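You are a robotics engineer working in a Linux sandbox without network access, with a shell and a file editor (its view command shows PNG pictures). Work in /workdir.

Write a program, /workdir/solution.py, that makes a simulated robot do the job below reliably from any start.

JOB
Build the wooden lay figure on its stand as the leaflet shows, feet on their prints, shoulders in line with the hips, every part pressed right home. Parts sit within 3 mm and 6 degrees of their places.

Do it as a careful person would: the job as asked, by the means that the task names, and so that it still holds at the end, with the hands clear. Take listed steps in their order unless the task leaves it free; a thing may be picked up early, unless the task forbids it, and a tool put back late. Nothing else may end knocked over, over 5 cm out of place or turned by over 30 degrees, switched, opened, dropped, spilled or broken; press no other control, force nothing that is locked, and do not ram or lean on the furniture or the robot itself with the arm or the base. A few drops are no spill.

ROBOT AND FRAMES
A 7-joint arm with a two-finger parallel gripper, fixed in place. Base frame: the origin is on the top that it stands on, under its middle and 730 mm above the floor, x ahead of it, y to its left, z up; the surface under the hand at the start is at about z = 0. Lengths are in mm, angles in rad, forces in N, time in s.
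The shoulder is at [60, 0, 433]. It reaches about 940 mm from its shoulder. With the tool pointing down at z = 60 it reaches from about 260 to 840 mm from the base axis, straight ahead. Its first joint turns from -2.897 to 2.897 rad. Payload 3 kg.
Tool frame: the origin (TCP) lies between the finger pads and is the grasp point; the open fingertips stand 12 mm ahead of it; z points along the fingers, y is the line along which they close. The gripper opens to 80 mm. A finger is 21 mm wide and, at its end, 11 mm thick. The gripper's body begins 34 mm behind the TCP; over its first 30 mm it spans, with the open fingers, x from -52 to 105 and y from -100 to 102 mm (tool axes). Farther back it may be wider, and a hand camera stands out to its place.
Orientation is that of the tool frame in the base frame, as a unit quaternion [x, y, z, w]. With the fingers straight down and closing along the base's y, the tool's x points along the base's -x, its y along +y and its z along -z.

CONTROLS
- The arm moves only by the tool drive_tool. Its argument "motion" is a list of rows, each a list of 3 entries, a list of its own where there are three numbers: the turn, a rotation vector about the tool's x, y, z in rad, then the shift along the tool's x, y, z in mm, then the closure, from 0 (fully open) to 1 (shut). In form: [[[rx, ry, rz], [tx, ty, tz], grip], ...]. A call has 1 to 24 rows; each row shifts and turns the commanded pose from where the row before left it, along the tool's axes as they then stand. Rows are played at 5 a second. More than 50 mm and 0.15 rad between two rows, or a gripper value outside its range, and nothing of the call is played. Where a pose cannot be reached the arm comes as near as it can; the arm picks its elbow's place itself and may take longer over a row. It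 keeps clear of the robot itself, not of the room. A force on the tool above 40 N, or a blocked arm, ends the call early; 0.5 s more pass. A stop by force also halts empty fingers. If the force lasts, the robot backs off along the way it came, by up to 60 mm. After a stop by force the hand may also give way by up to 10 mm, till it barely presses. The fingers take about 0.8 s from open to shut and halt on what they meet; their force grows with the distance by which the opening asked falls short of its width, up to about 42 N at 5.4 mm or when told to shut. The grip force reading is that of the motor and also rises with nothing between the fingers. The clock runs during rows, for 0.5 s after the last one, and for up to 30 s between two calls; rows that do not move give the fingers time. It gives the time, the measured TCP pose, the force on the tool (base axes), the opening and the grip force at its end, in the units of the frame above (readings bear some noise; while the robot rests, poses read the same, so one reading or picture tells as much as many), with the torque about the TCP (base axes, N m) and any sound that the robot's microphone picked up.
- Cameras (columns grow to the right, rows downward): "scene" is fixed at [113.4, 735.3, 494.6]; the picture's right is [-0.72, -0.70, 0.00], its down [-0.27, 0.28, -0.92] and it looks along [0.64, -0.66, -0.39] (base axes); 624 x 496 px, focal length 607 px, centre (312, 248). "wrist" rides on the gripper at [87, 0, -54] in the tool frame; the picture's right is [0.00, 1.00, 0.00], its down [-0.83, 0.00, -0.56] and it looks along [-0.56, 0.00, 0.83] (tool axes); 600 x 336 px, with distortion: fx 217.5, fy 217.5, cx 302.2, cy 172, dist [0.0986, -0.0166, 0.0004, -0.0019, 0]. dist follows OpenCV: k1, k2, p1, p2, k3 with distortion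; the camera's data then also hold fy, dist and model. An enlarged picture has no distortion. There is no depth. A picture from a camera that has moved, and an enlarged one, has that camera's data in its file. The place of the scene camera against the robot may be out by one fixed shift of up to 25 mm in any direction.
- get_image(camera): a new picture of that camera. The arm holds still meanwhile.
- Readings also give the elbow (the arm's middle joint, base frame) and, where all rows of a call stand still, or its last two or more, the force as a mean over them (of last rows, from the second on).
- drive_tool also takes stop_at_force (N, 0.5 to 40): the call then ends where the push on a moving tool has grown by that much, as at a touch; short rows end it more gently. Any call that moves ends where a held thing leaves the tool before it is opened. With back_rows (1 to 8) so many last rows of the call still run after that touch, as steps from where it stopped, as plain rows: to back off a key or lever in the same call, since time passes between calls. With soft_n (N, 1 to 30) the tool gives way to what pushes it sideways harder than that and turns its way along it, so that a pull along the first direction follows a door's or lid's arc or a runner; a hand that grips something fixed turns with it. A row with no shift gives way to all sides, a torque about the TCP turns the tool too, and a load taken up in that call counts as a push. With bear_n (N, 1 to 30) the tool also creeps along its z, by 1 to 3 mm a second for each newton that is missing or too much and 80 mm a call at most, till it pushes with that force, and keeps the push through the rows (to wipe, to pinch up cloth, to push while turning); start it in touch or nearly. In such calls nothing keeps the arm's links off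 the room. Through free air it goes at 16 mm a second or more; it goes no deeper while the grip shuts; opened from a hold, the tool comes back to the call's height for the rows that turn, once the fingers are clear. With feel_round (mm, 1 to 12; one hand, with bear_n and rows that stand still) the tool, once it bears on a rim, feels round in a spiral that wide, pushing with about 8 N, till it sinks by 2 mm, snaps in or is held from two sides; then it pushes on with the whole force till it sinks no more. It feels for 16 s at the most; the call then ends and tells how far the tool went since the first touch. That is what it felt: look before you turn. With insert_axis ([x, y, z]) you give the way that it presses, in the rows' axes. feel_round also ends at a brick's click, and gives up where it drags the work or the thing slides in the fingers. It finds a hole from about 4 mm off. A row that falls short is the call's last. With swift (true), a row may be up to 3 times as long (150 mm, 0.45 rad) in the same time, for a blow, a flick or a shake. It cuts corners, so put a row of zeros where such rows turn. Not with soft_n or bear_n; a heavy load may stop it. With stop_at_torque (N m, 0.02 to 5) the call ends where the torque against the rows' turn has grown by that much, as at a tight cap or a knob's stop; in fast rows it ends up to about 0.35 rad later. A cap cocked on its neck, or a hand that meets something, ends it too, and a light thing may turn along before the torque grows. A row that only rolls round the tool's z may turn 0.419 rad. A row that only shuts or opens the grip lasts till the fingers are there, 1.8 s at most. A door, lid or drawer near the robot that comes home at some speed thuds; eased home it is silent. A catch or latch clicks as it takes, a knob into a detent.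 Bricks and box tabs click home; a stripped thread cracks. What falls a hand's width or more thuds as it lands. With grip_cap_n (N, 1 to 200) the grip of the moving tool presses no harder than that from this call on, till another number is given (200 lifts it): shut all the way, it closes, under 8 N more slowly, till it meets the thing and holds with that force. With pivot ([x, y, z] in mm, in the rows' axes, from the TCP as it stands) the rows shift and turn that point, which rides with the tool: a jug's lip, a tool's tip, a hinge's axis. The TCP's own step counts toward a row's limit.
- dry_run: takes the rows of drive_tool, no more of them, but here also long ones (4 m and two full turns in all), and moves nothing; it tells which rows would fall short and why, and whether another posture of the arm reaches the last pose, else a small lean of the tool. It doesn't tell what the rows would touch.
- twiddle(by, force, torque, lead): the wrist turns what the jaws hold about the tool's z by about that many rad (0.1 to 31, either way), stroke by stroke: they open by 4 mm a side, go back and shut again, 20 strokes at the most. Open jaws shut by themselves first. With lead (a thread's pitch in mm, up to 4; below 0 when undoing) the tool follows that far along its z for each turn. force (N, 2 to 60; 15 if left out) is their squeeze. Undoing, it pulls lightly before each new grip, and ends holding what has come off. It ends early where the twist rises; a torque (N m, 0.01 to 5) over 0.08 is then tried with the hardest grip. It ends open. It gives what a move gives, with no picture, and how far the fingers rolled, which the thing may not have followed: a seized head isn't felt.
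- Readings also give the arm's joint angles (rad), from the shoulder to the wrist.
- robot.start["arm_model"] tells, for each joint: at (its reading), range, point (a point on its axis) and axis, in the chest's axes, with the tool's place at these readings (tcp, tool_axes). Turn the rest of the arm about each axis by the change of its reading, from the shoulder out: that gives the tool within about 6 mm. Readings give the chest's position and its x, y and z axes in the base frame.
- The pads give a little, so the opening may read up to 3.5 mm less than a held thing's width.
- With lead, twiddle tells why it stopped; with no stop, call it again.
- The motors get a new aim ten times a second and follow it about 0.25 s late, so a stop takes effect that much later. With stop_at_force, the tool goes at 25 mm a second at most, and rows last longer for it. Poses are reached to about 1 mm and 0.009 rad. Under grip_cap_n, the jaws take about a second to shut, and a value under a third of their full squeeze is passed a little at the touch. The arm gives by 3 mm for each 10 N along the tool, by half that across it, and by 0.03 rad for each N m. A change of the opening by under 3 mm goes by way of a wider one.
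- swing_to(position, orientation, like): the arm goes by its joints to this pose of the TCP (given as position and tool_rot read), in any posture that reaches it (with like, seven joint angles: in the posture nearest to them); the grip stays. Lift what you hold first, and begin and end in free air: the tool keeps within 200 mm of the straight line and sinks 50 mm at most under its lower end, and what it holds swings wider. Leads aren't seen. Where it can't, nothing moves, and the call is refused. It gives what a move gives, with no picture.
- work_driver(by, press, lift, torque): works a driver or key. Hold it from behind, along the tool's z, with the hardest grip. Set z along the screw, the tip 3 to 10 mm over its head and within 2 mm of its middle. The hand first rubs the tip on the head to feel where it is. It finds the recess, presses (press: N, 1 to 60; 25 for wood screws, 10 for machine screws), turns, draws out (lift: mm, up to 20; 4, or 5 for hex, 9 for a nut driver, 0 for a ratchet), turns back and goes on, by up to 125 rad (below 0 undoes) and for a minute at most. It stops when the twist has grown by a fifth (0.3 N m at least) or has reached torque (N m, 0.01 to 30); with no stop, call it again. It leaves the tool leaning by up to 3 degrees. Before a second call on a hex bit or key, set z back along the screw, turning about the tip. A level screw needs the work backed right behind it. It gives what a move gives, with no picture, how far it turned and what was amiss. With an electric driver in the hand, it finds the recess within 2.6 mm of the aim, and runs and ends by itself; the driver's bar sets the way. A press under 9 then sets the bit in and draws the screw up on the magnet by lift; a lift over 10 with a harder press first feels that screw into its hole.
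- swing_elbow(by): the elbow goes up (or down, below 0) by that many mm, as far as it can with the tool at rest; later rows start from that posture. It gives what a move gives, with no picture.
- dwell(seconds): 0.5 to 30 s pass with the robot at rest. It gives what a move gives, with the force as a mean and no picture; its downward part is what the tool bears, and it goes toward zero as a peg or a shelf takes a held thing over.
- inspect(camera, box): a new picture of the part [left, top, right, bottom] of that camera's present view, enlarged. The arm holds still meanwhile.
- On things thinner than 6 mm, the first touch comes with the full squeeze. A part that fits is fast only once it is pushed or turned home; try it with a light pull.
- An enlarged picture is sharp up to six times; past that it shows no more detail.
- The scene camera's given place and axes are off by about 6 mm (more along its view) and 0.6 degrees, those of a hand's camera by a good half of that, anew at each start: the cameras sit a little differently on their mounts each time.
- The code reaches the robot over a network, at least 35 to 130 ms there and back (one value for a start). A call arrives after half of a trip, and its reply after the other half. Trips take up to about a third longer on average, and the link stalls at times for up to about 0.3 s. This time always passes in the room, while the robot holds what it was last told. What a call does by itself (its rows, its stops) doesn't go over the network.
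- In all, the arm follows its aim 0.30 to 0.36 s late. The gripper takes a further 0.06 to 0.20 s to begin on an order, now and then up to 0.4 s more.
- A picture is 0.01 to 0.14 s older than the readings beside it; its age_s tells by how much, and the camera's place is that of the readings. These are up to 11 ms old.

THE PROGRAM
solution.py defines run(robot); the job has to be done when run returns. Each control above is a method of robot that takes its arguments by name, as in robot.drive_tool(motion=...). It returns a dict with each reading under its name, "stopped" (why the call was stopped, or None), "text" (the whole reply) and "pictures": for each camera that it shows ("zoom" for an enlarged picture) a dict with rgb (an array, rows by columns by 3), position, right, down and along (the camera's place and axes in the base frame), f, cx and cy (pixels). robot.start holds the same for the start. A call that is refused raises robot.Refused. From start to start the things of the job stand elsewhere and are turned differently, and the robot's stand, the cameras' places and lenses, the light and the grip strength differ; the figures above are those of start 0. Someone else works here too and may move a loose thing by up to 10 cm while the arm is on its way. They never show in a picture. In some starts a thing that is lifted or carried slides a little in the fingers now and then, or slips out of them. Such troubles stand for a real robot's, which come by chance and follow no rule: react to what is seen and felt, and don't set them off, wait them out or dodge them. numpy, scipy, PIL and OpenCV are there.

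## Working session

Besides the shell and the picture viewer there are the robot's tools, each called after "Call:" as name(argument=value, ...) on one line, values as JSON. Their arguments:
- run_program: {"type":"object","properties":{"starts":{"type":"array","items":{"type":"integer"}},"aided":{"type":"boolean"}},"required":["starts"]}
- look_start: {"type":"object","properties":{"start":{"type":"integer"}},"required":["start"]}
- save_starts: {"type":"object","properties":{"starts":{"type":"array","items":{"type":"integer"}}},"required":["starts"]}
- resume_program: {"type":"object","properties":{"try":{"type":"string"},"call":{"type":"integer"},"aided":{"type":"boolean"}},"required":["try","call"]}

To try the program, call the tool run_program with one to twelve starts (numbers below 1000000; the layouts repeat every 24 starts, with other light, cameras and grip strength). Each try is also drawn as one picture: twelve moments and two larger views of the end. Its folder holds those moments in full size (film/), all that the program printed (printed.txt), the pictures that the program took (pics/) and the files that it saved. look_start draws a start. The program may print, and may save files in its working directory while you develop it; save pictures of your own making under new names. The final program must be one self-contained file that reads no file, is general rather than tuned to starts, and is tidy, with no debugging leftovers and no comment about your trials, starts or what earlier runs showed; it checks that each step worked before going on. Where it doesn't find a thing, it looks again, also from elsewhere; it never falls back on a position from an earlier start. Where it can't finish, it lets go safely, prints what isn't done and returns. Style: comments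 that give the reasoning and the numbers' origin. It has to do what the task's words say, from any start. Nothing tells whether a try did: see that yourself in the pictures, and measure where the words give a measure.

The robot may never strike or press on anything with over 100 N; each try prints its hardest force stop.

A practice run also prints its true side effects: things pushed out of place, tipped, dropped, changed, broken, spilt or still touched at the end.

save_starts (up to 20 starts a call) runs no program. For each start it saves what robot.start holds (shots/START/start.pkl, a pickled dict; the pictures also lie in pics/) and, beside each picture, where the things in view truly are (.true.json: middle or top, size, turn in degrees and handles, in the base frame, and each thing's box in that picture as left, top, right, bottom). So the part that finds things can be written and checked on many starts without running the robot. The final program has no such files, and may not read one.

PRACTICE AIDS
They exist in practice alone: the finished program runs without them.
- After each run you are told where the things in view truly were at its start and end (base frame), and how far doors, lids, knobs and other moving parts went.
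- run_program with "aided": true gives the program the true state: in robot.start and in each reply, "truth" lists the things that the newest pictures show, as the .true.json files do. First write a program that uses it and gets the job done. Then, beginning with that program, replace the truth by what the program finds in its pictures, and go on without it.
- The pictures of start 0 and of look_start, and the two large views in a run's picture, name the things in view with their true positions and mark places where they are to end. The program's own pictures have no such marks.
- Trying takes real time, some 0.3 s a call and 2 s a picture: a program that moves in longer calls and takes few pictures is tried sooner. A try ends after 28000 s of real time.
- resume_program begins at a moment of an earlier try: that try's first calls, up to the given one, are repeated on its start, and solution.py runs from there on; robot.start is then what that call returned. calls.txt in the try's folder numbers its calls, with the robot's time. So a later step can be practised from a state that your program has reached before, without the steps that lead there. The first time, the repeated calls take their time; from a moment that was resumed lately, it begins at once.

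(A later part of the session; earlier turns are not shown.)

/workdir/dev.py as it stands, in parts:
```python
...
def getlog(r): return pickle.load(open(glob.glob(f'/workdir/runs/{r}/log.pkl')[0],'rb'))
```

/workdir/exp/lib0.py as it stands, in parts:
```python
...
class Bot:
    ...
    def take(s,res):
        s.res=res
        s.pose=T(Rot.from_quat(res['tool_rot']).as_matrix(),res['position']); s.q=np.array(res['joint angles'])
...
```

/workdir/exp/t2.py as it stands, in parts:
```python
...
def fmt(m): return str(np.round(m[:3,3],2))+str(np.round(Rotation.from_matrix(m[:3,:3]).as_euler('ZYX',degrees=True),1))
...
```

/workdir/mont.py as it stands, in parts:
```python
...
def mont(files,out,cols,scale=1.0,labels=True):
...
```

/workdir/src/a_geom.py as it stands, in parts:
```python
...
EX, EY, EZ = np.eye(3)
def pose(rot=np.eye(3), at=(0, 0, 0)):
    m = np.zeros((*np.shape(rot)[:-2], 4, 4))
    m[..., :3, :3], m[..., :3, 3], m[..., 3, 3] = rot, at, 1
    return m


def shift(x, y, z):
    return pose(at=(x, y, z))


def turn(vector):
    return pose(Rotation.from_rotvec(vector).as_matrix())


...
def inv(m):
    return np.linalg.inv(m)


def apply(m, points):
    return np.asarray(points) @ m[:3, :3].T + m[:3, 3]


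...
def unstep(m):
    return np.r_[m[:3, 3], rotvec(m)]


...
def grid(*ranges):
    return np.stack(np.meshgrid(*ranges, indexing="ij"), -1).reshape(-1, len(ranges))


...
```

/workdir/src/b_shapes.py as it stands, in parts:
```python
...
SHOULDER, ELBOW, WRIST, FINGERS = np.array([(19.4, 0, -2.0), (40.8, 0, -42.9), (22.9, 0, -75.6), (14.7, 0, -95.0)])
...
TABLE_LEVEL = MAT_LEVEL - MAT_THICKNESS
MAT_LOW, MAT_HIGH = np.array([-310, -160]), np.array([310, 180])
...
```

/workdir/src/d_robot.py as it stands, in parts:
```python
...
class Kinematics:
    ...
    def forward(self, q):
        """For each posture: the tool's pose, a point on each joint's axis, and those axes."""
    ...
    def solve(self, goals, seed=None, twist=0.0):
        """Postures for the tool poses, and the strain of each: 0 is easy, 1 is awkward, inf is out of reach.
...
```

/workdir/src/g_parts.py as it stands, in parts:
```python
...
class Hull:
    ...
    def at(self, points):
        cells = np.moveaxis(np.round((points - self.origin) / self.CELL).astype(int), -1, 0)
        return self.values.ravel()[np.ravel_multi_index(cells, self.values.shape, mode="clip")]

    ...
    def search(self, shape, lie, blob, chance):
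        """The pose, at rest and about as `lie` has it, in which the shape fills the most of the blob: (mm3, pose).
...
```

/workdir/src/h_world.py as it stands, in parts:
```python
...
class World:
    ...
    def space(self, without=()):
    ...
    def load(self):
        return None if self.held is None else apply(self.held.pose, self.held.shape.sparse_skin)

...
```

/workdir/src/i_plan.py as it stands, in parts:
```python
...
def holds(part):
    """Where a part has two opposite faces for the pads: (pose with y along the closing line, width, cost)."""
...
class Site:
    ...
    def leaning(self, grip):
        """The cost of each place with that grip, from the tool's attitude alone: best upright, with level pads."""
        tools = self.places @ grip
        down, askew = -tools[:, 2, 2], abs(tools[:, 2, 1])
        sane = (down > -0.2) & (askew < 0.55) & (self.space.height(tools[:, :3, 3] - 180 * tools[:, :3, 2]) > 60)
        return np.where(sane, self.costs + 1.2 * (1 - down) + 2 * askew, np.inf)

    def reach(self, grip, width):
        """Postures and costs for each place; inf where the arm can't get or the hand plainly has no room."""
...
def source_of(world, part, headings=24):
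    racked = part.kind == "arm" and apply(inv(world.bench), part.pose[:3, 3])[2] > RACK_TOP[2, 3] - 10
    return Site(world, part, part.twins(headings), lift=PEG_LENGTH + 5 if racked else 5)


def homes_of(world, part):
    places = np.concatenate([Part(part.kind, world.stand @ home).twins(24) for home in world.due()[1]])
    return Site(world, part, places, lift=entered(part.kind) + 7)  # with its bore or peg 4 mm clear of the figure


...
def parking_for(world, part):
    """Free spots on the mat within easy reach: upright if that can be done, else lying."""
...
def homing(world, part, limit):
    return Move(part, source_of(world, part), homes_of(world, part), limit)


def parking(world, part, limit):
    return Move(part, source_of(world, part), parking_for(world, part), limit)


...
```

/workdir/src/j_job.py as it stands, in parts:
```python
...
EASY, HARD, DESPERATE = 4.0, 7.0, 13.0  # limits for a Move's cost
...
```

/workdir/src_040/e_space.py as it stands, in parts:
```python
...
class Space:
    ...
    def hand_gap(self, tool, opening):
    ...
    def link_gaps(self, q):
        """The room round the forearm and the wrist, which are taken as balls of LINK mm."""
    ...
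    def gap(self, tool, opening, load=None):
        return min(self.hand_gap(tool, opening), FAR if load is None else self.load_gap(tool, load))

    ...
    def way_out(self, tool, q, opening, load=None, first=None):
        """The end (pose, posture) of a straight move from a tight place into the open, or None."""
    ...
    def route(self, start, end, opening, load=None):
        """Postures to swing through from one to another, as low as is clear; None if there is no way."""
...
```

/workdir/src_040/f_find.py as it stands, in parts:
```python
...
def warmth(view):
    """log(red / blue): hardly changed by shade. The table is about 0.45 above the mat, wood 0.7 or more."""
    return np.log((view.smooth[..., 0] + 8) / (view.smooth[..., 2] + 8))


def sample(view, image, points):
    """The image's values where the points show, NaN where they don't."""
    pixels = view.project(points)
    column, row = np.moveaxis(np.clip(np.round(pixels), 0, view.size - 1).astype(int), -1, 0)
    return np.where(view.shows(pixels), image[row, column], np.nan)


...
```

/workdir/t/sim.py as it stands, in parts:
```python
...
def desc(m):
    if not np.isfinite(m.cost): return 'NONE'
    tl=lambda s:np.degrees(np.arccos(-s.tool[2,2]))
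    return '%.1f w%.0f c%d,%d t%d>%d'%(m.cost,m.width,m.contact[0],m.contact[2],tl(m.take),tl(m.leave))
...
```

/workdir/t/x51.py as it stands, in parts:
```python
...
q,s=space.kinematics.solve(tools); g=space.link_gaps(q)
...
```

```bash
cd /workdir && cat > t/y1.py <<'E'
from t.ev import *
r='041_start104'
for call in (754,790,826):
    w,V=at(r,call,'fetch'); R=w.robot
    head=w.loose[0]; m=homing(w,head,HARD); sp=w.space()
    print(call,'q',R.q,'tool',R.tool[:3,3],'cost',m.cost,'take',m.take.tool[:3,3],'empty',m.take.empty[0][:3,3],m.take.empty[1],'open',m.take.opening)
    q=m.take.empty[1]; print('  gaps',sp.gap(m.take.empty[0],m.take.opening),sp.link_gaps(q[None]), 'fk',R.kinematics.forward(q[None])[0][0][:3,3])
    t=time.time(); st=sp.route(R.q,q,m.take.opening); print('  route',st,time.time()-t)
    for dz in (20,45,90,135,180,225,270):
        goal=shift(0,0,dz)@m.take.empty[0]; qq,s=R.kinematics.solve(goal,q)
        print('   up',dz,qq[0],s,'gap %.0f'%sp.gap(R.kinematics.forward(qq)[0][0],m.take.opening),sp.link_gaps(qq))
print(R.kinematics.low,R.kinematics.high)
E
./py t/y1.py
```

```text
754 q [ 0.76  0.96 -0.11  1.37 -0.73  2.2  -0.58] tool [542.1 191.4 273.5] cost 1.1532982432616101 take [426.44 120.07  31.59] empty [417.79 109.92 114.26] [-0.    0.4   0.21  2.8  -0.11 -0.18 -0.76] open 41.3
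  gaps 19.58941650390625 [30.] fk [417.79 109.93 114.26]
  route None 2.158445358276367
   up 20 [-0.07  0.32  0.28  2.83 -0.12 -0.12 -0.74] [0.84] gap 16 [30.]
   up 45 [-0.25  0.22  0.45  2.85 -0.14 -0.04 -0.73] [1.13] gap 13 [30.]
   up 90 [-0.36  0.01  0.73  2.86  0.5   0.15 -1.18] [1.23] gap 28 [30.]
   up 135 [-0.25 -0.2   0.63  2.86  0.58  0.35 -1.22] [0.77] gap 30 [30.]
   up 180 [-0.23 -0.38  0.59  2.85  0.58  0.54 -1.2 ] [0.55] gap 30 [30.]
   up 225 [-0.21 -0.51  0.54  2.81  0.54  0.72 -1.17] [0.45] gap 30 [30.]
   up 270 [-0.22 -0.62  0.5   2.75  0.5   0.87 -1.15] [0.31] gap 30 [30.]
790 q [ 0.41  0.   -0.21  2.44  0.51  0.68 -2.79] tool [539.2 126.2 309.9] cost 0.9304068813807546 take [429.01 120.89  32.36] empty [415.76 115.39 123.19] [ 0.27  0.35  0.03  2.83 -0.02 -0.19  0.13] open 41.3
  gaps 17.12588882446289 [30.] fk [415.75 115.39 123.19]
  route None 1.7378218173980713
   up 20 [ 0.25  0.27  0.04  2.85 -0.03 -0.13  0.14] [0.88] gap 14 [30.]
   up 45 [ 0.21  0.16  0.09  2.88 -0.03 -0.05  0.14] [1.16] gap 13 [30.]
   up 90 [ 0.23 -0.03  0.1   2.9   0.11  0.12  0.04] [1.17] gap 30 [30.]
   up 135 [ 0.16 -0.21  0.19  2.9   0.16  0.3   0.01] [0.74] gap 30 [30.]
   up 180 [ 0.16 -0.37  0.19  2.88  0.17  0.47  0.01] [0.51] gap 30 [30.]
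   up 225 [ 0.15 -0.5   0.18  2.84  0.16  0.64  0.01] [0.41] gap 30 [30.]
   up 270 [ 0.14 -0.59  0.17  2.78  0.16  0.8   0.01] [0.26] gap 30 [30.]
826 q [ 2.37  0.61 -1.62  2.75  0.95  0.45  1.5 ] tool [426.2 183.8 263. ] cost 1.03804407177392 take [427.81 122.12  32.47] empty [402.4  122.12 121.4 ] [-0.01  0.38  0.14  2.82 -0.54 -0.19 -3.51] open 41.3
  gaps 16.00823211669922 [30.] fk [402.4  122.12 121.4 ]
  route None 1.066861867904663
   up 20 [-0.17  0.3   0.28  2.84 -0.6  -0.12 -3.48] [1.13] gap 15 [30.]
   up 45 [-0.54  0.23  0.64  2.86 -0.59 -0.03 -3.49] [1.35] gap 19 [30.]
   up 90 [-1.52  0.21  1.65  2.91 -0.45  0.15 -3.6 ] [1.82] gap 29 [21.4]
   up 135 [-2.03  0.35  2.18  2.91 -0.44  0.34 -3.6 ] [1.54] gap 30 [30.]
   up 180 [-2.17  0.51  2.34  2.89 -0.45  0.53 -3.57] [1.33] gap 30 [30.]
   up 225 [-2.24  0.63  2.46  2.85 -0.4   0.7  -3.58] [1.39] gap 30 [30.]
   up 270 [-2.29  0.71  2.56  2.79 -0.33  0.85 -3.6 ] [1.47] gap 30 [30.]
[-2.81 -1.68 -2.81  0.15 -2.81 -0.53 -3.6 ] [2.81 1.68 2.81 2.99 2.81 3.07 2.03]
```

```bash
cd /workdir && cat > t/y2.py <<'E'
from t.ev import *
r='041_start104'
w,V=at(r,826,'trouble'); R=w.robot; K=R.kinematics
like=np.array([0.23,-0.8,0.06,1.3,0.1,1.31,0.66]); now=like+[0.86,0.31,-0.7,0.33,0.32,-0.46,0.48]
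for q in (R.q,now,like):
    T,P,A=K.forward(q[None]); print(q,'tool',T[0][:3,3],'z',T[0][:3,2],'elbow',P[0,3],'wrist',P[0,4])
e,_=at(r,829,'end'); print(e.robot.q,e.robot.tool)
print(w.bench,w.leaflet)
E
./py t/y2.py; ls runs/041_start104/film; grep -c . runs/041_start104/calls.txt; grep -h -E "force on the tool passed|blocked" runs/0[34]*/printed.txt | cut -c1-140
```

```text
[ 2.37  0.61 -1.62  2.75  0.95  0.45  1.5 ] tool [426.53 184.07 262.78] z [ 0.27 -0.08 -0.96] elbow [ -9.97 183.76 693.81] wrist [286.35 207.65 437.04]
[ 1.09 -0.49 -0.64  1.63  0.42  0.85  1.14] tool [554.   153.19 938.8 ] z [ 0.54  0.78 -0.32] elbow [  62.08 -102.9   743.03] wrist [381.76   8.63 942.23]
[ 0.23 -0.8   0.06  1.3   0.1   1.31  0.66] tool [ 205.65   89.82 1124.3 ] z [ 0.91  0.34 -0.24] elbow [-105.85  -33.77  712.28] wrist [  -2.27   11.94 1088.43]
[ 1.1  -0.49 -0.64  1.63  0.42  0.84  1.15] [[ -0.73   0.41   0.54 552.3 ]
 [  0.62   0.08   0.78 158.1 ]
 [  0.27   0.91  -0.31 941.7 ]
 [  0.     0.     0.     1.  ]]
[[  1.     0.     0.   530.06]
 [ -0.     1.     0.   149.95]
 [  0.     0.     1.    27.67]
 [  0.     0.     0.     1.  ]] [[  1.    -0.06  -0.   534.12]
 [  0.06   1.     0.   -65.06]
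 [  0.    -0.     1.     0.59]
 [  0.     0.     0.     1.  ]]
00_0s.png
01_43s.png
02_113s.png
03_176s.png
04_265s.png
05_367s.png
06_522s.png
07_727s.png
08_1001s.png
09_1173s.png
10_1370s.png
11_1529s.png
829
a swing was stopped (stopped in row 2: the arm was blocked (arm near the robot's body); the commanded pose is now the measured one)
a swing was stopped (stopped in row 3: the arm was blocked (arm near the robot's body); the commanded pose is now the measured one)
a swing was stopped (stopped in row 6: the arm was blocked (arm near the robot's body); the commanded pose is now the measured one)
a swing was stopped (stopped in row 3: the arm was blocked (arm near the robot's body); the commanded pose is now the measured one)
a swing was stopped (the arm was blocked (arm near the robot's body); the commanded pose is now the measured one)
a swing was stopped (the arm was blocked (arm near the robot's body); the commanded pose is now the measured one)
a swing was stopped (stopped in row 3: the arm was blocked (arm near the robot's body); the commanded pose is now the measured one)
a swing was stopped (the arm was blocked (arm near the robot's body); the commanded pose is now the measured one)
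a swing was stopped (stopped in row 5: the arm was blocked (arm near the robot's body); the commanded pose is now the measured one)
a swing was stopped (stopped in row 1: the arm was blocked (arm near the robot's body); the commanded pose is now the measured one)
a swing was stopped (the arm was blocked (arm near the robot's body); the commanded pose is now the measured one)
a swing was stopped (the arm was blocked (arm near the robot's body); the commanded pose is now the measured one)
a swing was stopped (stopped in row 3: the arm was blocked (arm near the robot's body); the commanded pose is now the measured one)
a swing was stopped (stopped in row 4: the arm was blocked (arm near the robot's body); the commanded pose is now the measured one)
a swing was stopped (stopped in row 4: the arm was blocked (arm near the robot's body); the commanded pose is now the measured one)
a swing was stopped (the arm was blocked (arm near the robot's body); the commanded pose is now the measured one)
#615 t1261     . swing_to the arm was blocked; the commanded pose is now the F [-0.2, 0.8, -0.6] w 0.0 []
Setback: a swing was stopped (the arm was blocked; the commanded pose is now the measured one).
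#829 t1529     . swing_to the force on the tool passed its limit at 40 N (th F [-0.5, 1.6, -2.1] w 41.5 []
```

```bash
cd /workdir && cat > t/y3.py <<'E'
from t.ev import *
import glob
# how high have the wrist and tool been in logged states?
z=[]
for f in sorted(glob.glob('runs/04[01]*/log.pkl')):
    D=pickle.load(open(f,'rb'))
    zs=[v['tool'][2,3] for e in D['ev'] if e[0]!='truth' for v in e[3]]
    print(f[5:-8],np.round(np.sort(zs)[-4:]))
E
./py t/y3.py; ls runs/041_start104/pics | tail -3; python3 -c "
from PIL import Image
a=Image.open('/workdir/runs/041_start104/film/11_1529s.png'); print(a.size)"
```

```text
040_start10 [338. 347. 364. 370.]
040_start13 [342. 342. 384. 451.]
040_start18 [352. 421. 421. 535.]
040_start20 [341. 346. 377. 450.]
040_start21 [338. 338. 349. 472.]
040_start22 [337. 337. 350. 492.]
040_start23 [336. 336. 358. 456.]
040_start6 [338. 345. 389. 448.]
041_start100 [337. 338. 404. 485.]
041_start104 [319. 321. 321. 353.]
041_start106 [339. 339. 343. 460.]
041_start113 [326. 365. 376. 404.]
041_start23 [337. 358. 361. 481.]
041_start98 [418. 418. 419. 442.]
041_start99 [341. 341. 352. 484.]
880_zoom.png
881_zoom.json
881_zoom.png
(640, 400)
```

View /workdir/runs/041_start113/film.png

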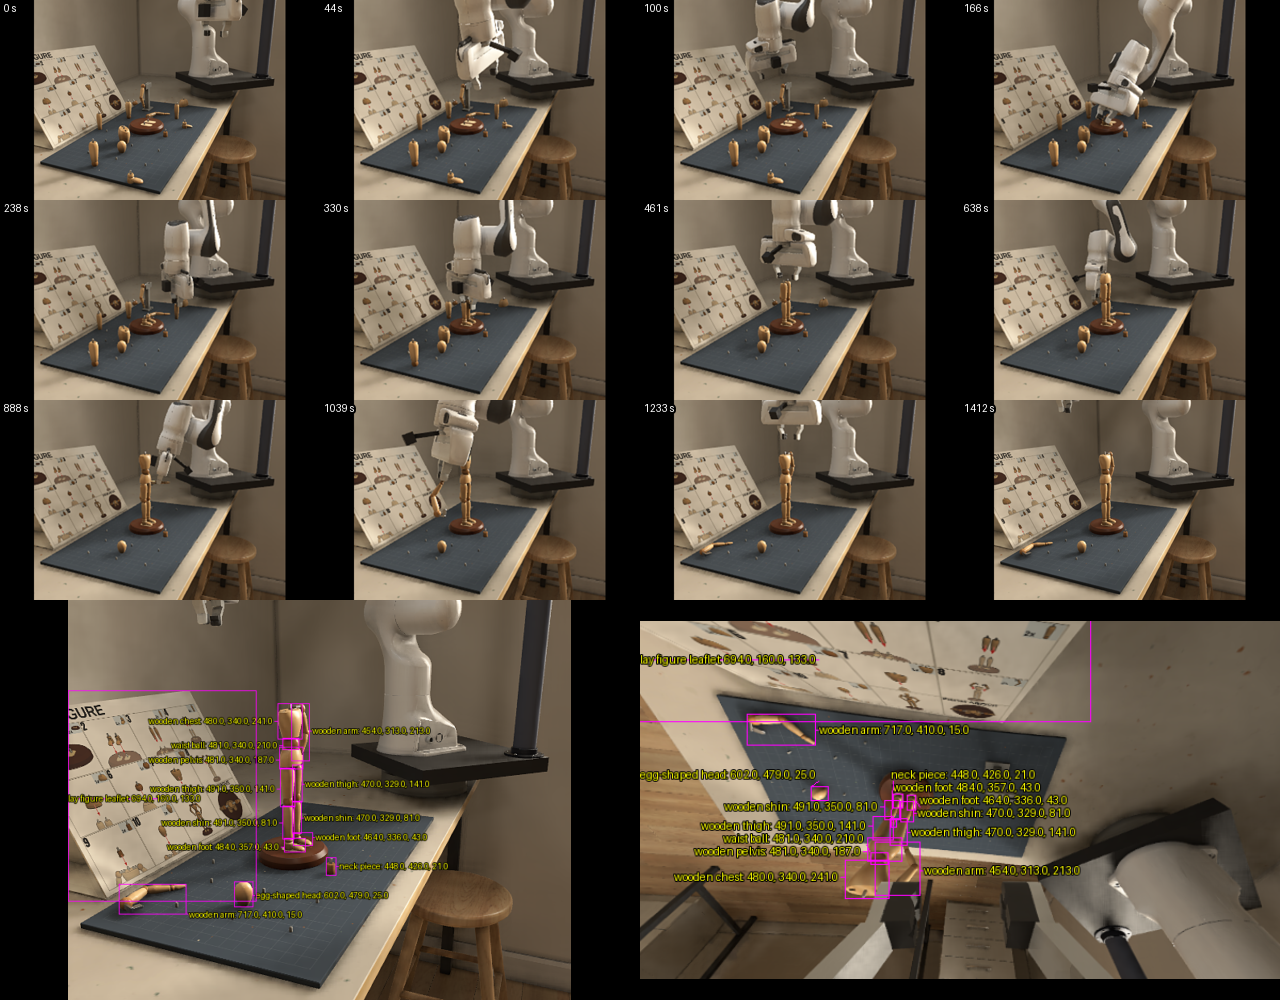

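```bash
cd /workdir && python3 - <<'E'
import re,glob,collections
S=collections.defaultdict(lambda:[0,0,[]])
for f in sorted(glob.glob('runs/0[34]*/printed.txt')):
    cur=None
    for l in open(f):
        m=re.search(r'FETCH (\w+) \[(.*?)\] cost (\S+) w(\d+) c(-?\d+),(\d+) t(\d+)>(\d+) skew (\d+)',l)
        if m:
            z=int(m[6]); key=(m[1],int(m[4]),'<=5' if z<=5 else '7-8' if z<=8 else '10+'); cur=None; pend=key
        if 'lifted w' in l: cur=pend; S[cur][0]+=1
        if cur and ('left the tool' in l and 'drive_tool' in l or "can't be made out" in l or 'swing_to' in l and 'thud' in l):
            S[cur][1]+=1; S[cur][2].append(f[5:-12].replace('_start','/')+('m' if 'made out' in l else '')); cur=None
        if 'HOME' in l: cur=None
for k in sorted(S): print(k,*S[k])
E
cat > t/y4.py <<'E'
from t.ev import *
from t.sim import desc
w,V=at('041_start100',506,'measure'); R=w.robot; h=w.held; grip=inv(h.pose)
site=homes_of(w,h); q,c=site.reach(grip,14.2); print('costs',c,q)
for k in range(len(c)):
    tool=site.places[k]@grip; print('gap',[site.space.hand_gap(tool,o) for o in (30.2,22.2,14.2)],site.space.hand_gap(shift(0,0,site.lift)@tool,14.2),'lean',site.leaning(grip),tool[:3,2],tool[:3,1])
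    print(R.kinematics.solve(tool),site.space.link_gaps(R.kinematics.solve(tool)[0]))
w0,V=at('041_start100',492,'fetch'); p=[p for p in w0.loose if p.kind=='arm'][0]; m=homing(w0,p,HARD); print(desc(m),m.leave.cost,m.take.cost,m.leave.laden[1]); 
print(unstep(h.pose@m.final))
s0=homes_of(w0,p); q,c=s0.reach(m.final,14.2); print(c,q,[s0.space.hand_gap(m.leave.tool,o) for o in (30.2,22.2,14.2)],s0.space.link_gaps(q))
E
./py t/y4.py
```

```text
('arm', 13, '10+') 3 1 ['041/113']
('arm', 13, '7-8') 11 1 ['041/113m']
('arm', 14, '7-8') 11 0 []
('arm', 14, '<=5') 1 1 ['032/13']
('arm', 15, '10+') 6 0 []
('arm', 15, '7-8') 4 0 []
('arm', 15, '<=5') 14 0 []
('arm', 18, '<=5') 31 0 []
('chest', 34, '7-8') 2 0 []
('chest', 34, '<=5') 27 0 []
('chest', 54, '<=5') 3 0 []
('foot', 5, '10+') 2 0 []
('foot', 5, '7-8') 2 0 []
('foot', 15, '7-8') 49 1 ['040/20']
('foot', 15, '<=5') 22 0 []
('head', 25, '7-8') 1 0 []
('head', 25, '<=5') 31 0 []
('neck', 5, '10+') 1 0 []
('neck', 13, '10+') 3 0 []
('neck', 13, '7-8') 12 0 []
('neck', 13, '<=5') 14 0 []
('pelvis', 5, '10+') 2 0 []
('pelvis', 33, '7-8') 10 0 []
('pelvis', 33, '<=5') 18 0 []
('pelvis', 52, '10+') 1 0 []
('pelvis', 52, '7-8') 2 0 []
('pelvis', 52, '<=5') 1 1 ['030/6m']
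('shin', 18, '<=5') 65 0 []
('thigh', 23, '<=5') 66 1 ['040/21']
('waist', 26, '10+') 2 0 []
('waist', 26, '7-8') 34 0 []
('waist', 26, '<=5') 1 1 ['032/10m']
costs [2.17] [[ 1.56  0.72 -0.13  1.99 -0.91  1.78 -0.88]]
gap [np.float64(3.183244228363037), np.float64(5.892885208129883), np.float64(8.523852348327637)] 2.234759569168091 lean [2.13] [ 0.7  -0.71  0.01] [-0.63 -0.62  0.46]
(array([[ 1.56,  0.72, -0.13,  1.99, -0.91,  1.78, -0.88]]), array([0.04])) [30.]
5.1 w14 c6,7 t4>89 2.6102476097390945 0.7544065766983621 [ 1.58  0.56 -0.12  2.13 -0.92  1.81 -0.88]
[-0.81  0.08  0.98  0.02  0.   -0.  ]
[2.17] [[ 1.57  0.7  -0.14  2.02 -0.93  1.76 -0.88]] [np.float64(3.6535887718200684), np.float64(6.592470645904541), np.float64(8.986950874328613)] [30.]
```

```bash
cd /workdir && cat > t/y5.py <<'E'
from t.ev import *
from t.sim import desc
w,V=at('041_start113',737,'trouble'); R=w.robot; p=[p for p in w.loose if p.kind=='arm'][0]
print('in bench',(inv(w.bench)@p.pose),'leaflet',fmt(inv(w.bench)@w.leaflet)); print('joints',apply(inv(w.bench)@p.pose,[SHOULDER,ELBOW,WRIST]),apply(p.pose,[SHOULDER,ELBOW,WRIST]))
src=source_of(w,p); par=parking_for(w,p)
n=0
for (hold,width,cost) in holds(p):
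    for tilt in (0,12,-12,24,-24,35,-35,45,-45,57,-57):
        g=hold@turn(np.radians(tilt)*EY); l=src.leaning(g)[0]
        if l<np.inf:
            tool=p.pose@g@shift(0,0,-8.5); q,s=R.kinematics.solve(tool)
            print(width,tilt,'lean %.1f'%l,'z',tool[:3,2],'strain',s,'gap %.1f %.1f'%(src.space.hand_gap(tool,width+8),src.space.hand_gap(tool,width)),'links',src.space.link_gaps(q),'way',s[0]<9 and bool(src.space.way_out(shift(0,0,5)@tool,q[0],width))) if src.space.hand_gap(tool,width+8)>0 else 0
E
./py t/y5.py | head -50
```

```text
in bench [[  -0.33    0.04    0.94  264.97]
 [  -0.94   -0.01   -0.33 -110.81]
 [  -0.01   -1.      0.05   -9.72]
 [   0.      0.      0.      1.  ]] leaflet [  25.08 -179.67  -27.35][-1.29  0.04 -0.23]
joints [[ 256.65 -128.45   -9.93]
 [ 211.01 -135.07  -11.9 ]
 [ 186.13 -107.34  -13.26]] [[753.65 430.59  17.73]
 [726.05 393.64  15.76]
 [688.85 395.67  14.39]]
15.2 57 lean 0.2 z [-0.29 -0.42 -0.86] strain [inf] gap 3.5 3.6 links [30.] way False
15.2 -45 lean 0.3 z [-0.4  -0.55 -0.74] strain [inf] gap 2.8 2.9 links [18.9] way False
15.2 -57 lean 0.2 z [-0.29 -0.42 -0.86] strain [inf] gap 3.5 3.6 links [25.12] way False
14.2 -35 lean 0.5 z [-0.47 -0.64 -0.61] strain [inf] gap 0.6 0.6 links [16.2] way False
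14.2 -45 lean 0.3 z [-0.4  -0.55 -0.74] strain [inf] gap 2.5 2.5 links [15.85] way False
```

```bash
cd /workdir && cat > t/y6.py <<'E'
from t.ev import *
from t.sim import desc
for call in (327,359):
    w,V=at('041_start104',call,'trouble'); R=w.robot; p=[p for p in w.loose if p.kind=='pelvis'][0]
    print('pelvis',fmt(inv(w.bench)@p.pose),'table',w.table)
    for s in w.strays:
        l=apply(inv(w.bench),s); print('  stray',len(s),l.min(0),l.max(0))
    t=time.time(); print(desc(homing(w,p,HARD)),desc(parking(w,p,DESPERATE)),time.time()-t); w.strays=[]; print(desc(homing(w,p,HARD)),desc(parking(w,p,DESPERATE)))
E
./py t/y6.py; grep -h "survey" runs/04*/printed.txt | grep -o "strays [0-9]*" | sort | uniq -c
```

```text
pelvis [156.48 187.3  -22.81][ -7.49  -3.11 -19.8 ] table [[-710. -560.]
 [ 453.  580.]]
  stray 14517 [242.5 187.5 -28.5] [407.5 277.5  49. ]
  stray 4359 [-47.5 195.  -28.5] [160.  267.5  46.5]
  stray 192 [-82.5 215.  -28.5] [-52.5 240.   -6. ]
  stray 101 [252.5 222.5 -28.5] [285.  232.5 -11. ]
  stray 90 [250.  237.5 -28.5] [285.  247.5  -3.5]
  stray 70 [240.  265.  -28.5] [265.  277.5 -16. ]
  stray 62 [  2.5 235.  -13.5] [ 20.  252.5   1.5]
  stray 53 [160.  220.  -23.5] [180.  227.5 -11. ]
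NONE NONE 9.450594425201416
2.6 w52 c0,7 t8>12 2.6 w52 c0,8 t8>12
pelvis [156.23 185.59 -22.51][ -7.57  -2.54 -23.36] table [[-710. -560.]
 [ 453.  580.]]
  stray 18270 [  2.5 177.5 -28.5] [267.5 282.5  44. ]
  stray 9356 [267.5 202.5 -28.5] [387.5 282.5  31.5]
  stray 1295 [-20.  220.  -28.5] [ 42.5 267.5  -6. ]
  stray 187 [-15.  242.5 -11. ] [ -5.  282.5   4. ]
NONE NONE 9.883097887039185
2.7 w52 c0,7 t11>12 2.7 w52 c0,8 t11>12
     47 strays 0
      1 strays 1
      1 strays 2
      1 strays 4
      1 strays 6
      1 strays 8
```

```bash
cd /workdir && cat > t/y7.py <<'E'
from t.ev import *
D=getlog('041_start104')
for e in D['ev']:
    if e[0]=='survey': print(e[1],len(e[3]),e[2]['table'].ravel())
w,V=at('041_start104',1,'survey'); V=V[:10]
images=[warmth(v) for v in V]; beyond=np.arange(14,120,3); side,axis=1,1
edge=MAT_HIGH[axis]+beyond
lines=grid(edge,np.linspace(MAT_LOW[0],MAT_HIGH[0],40),[TABLE_LEVEL]); lines=apply(w.bench,lines[:,[axis,1-axis,2]]).reshape(len(beyond),-1,3)
c=np.concatenate([sample(v,i,lines) for v,i in zip(V,images)],1); rise=c-c[0]
for k in range(0,len(edge),2): print(edge[k],np.isfinite(rise[k]).sum(),(rise[k]>.12).sum(),np.nanpercentile(c[k],[20,50,80]))
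mont([v.rgb[:,:,::-1] for v in V[:6]],'v/a.jpg',2,1)
E
./py t/y7.py; for f in runs/04*/log.pkl; do ./py -c "
import pickle,sys
D=pickle.load(open('$f','rb')); print('$f'[5:-8],[e[2]['table'].ravel().astype(int).tolist() for e in D['ev'] if e[0]=='survey'][:2])"; done
```

```text
81 25 [-710. -560.  453.  580.]
359 0 [-710. -560.  453.  580.]
389 0 [-710. -560.  710.  233.]
466 3 [-710. -560.  710.  263.]
591 0 [-710. -560.  444.  224.]
722 0 [-710. -560.  710.  224.]
790 0 [-710. -560.  441.  224.]
826 0 [-710. -560.  444.  221.]
194 289 0 [0.28 0.31 0.47]
200 281 4 [0.29 0.31 0.4 ]
206 274 6 [0.29 0.31 0.38]
212 268 20 [0.3  0.32 0.37]
218 260 65 [0.31 0.38 0.45]
224 253 118 [0.27 0.43 0.65]
230 251 129 [0.28 0.45 0.67]
236 240 121 [0.32 0.45 0.68]
242 231 123 [0.32 0.45 0.7 ]
248 221 114 [0.32 0.44 0.69]
254 209 103 [0.32 0.46 0.64]
260 198 96 [0.29 0.44 0.61]
266 190 87 [0.3  0.44 0.58]
272 187 86 [0.3  0.43 0.6 ]
278 184 81 [0.3  0.43 0.54]
284 183 84 [0.3  0.42 0.55]
290 179 86 [0.33 0.42 0.55]
296 178 86 [0.33 0.43 0.57]
040_start10 [[-710, -560, 441, 221], [-710, -560, 441, 221]]
040_start13 [[-710, -560, 441, 221], [-710, -560, 441, 221]]
040_start18 [[-710, -560, 441, 221]]
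040_start20 [[-710, -560, 438, 221], [-710, -560, 441, 221]]
040_start21 [[-710, -560, 441, 221], [-710, -560, 441, 221]]
040_start22 [[-710, -560, 438, 221], [-710, -560, 438, 221]]
040_start23 [[-710, -560, 438, 221]]
040_start6 [[-710, -560, 441, 224], [-710, -560, 438, 224]]
041_start100 [[-710, -560, 441, 221], [-710, -560, 441, 221]]
041_start104 [[-710, -560, 453, 580], [-710, -560, 453, 580]]
041_start106 [[-710, -560, 438, 221], [-710, -560, 438, 221]]
041_start113 [[-710, -560, 444, 221], [-710, -560, 438, 221]]
041_start23 [[-710, -560, 441, 221]]
041_start98 [[-710, -560, 441, 221], [-710, -560, 441, 221]]
041_start99 [[-710, -560, 441, 221], [-710, -560, 441, 221]]
```

View /workdir/v/a.jpg

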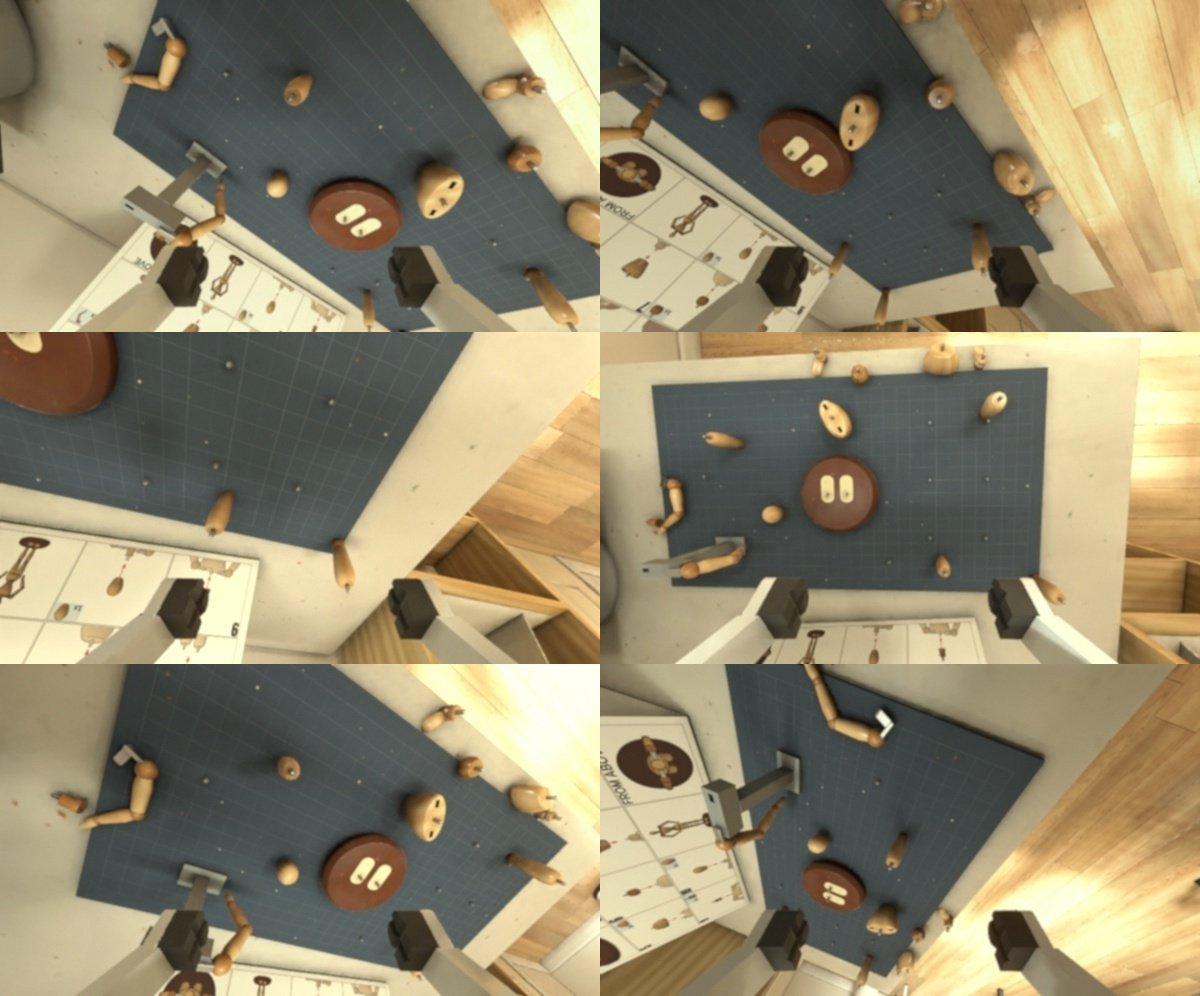

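```bash
cd /workdir && cat > t/y8.py <<'E'
from t.ev import *
import glob
def shares(views,bench):
    images=[warmth(v) for v in views]; beyond=np.arange(14,300,3); o=[]
    for side,axis in ((1,0),(1,1),(0,0)):
        edge=(MAT_LOW,MAT_HIGH)[side][axis]+(2*side-1)*beyond
        lines=grid(edge,np.linspace(MAT_LOW[1-axis],MAT_HIGH[1-axis],40),[TABLE_LEVEL]); lines=apply(bench,lines[:,[axis,1-axis,2]]).reshape(len(beyond),-1,3)
        c=np.concatenate([sample(v,i,lines) for v,i in zip(views,images)],1); rise=c-c[0]
        sh=(rise>.12).sum(1)/(np.isfinite(rise).sum(1)+15)
        o.append('%.2f@%d'%(sh.max(),edge[np.argmax(sh>.7*sh.max())]))
    return o
for f in sorted(glob.glob('runs/04*/log.pkl')+glob.glob('runs/03[02]*/log.pkl')):
    r=f.split('/')[1]
    try:
        w,V=at(r,1,'survey'); print(r,shares(V[:10],w.bench),end=' ;\n')
    except StopIteration: pass
E
./py t/y8.py
```

```text
030_start1 ['0.80@438', '0.84@221', '0.24@-399'] ;
030_start2 ['0.62@441', '0.80@221', '0.31@-435'] ;
030_start4 ['0.40@441', '0.81@221', '0.27@-363'] ;
030_start5 ['0.70@441', '0.76@221', '0.20@-339'] ;
030_start6 ['0.68@441', '0.72@221', '0.51@-387'] ;
030_start7 ['0.79@438', '0.84@221', '0.18@-528'] ;
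030_start8 ['0.76@438', '0.77@221', '0.24@-564'] ;
030_start9 ['0.81@441', '0.72@221', '0.51@-384'] ;
032_start1 ['0.79@438', '0.85@221', '0.30@-399'] ;
032_start10 ['0.67@438', '0.80@221', '0.51@-492'] ;
032_start11 ['0.83@438', '0.75@221', '0.38@-483'] ;
032_start12 ['0.69@438', '0.76@221', '0.18@-339'] ;
032_start13 ['0.80@441', '0.77@221', '0.37@-384'] ;
032_start14 ['0.78@438', '0.75@221', '0.43@-534'] ;
032_start15 ['0.67@438', '0.84@221', '0.24@-366'] ;
032_start16 ['0.80@438', '0.82@221', '0.39@-522'] ;
032_start17 ['0.78@441', '0.87@221', '0.14@-411'] ;
040_start10 ['0.65@441', '0.81@221', '0.50@-489'] ;
040_start13 ['0.81@441', '0.78@221', '0.35@-384'] ;
040_start18 ['0.74@438', '0.83@221', '0.22@-582'] ;
040_start20 ['0.81@438', '0.78@221', '0.23@-495'] ;
040_start21 ['0.82@441', '0.84@221', '0.17@-336'] ;
040_start22 ['0.77@438', '0.89@221', '0.51@-489'] ;
040_start23 ['0.83@438', '0.85@221', '0.53@-525'] ;
040_start6 ['0.61@441', '0.73@221', '0.54@-387'] ;
041_start100 ['0.62@441', '0.80@221', '0.26@-366'] ;
041_start104 ['0.64@441', '0.52@221', '0.28@-435'] ;
041_start106 ['0.77@438', '0.85@221', '0.52@-492'] ;
041_start113 ['0.74@441', '0.88@221', '0.26@-399'] ;
041_start23 ['0.84@441', '0.86@221', '0.47@-441'] ;
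041_start98 ['0.64@441', '0.87@221', '0.36@-435'] ;
041_start99 ['0.79@441', '0.85@221', '0.37@-564'] ;
```

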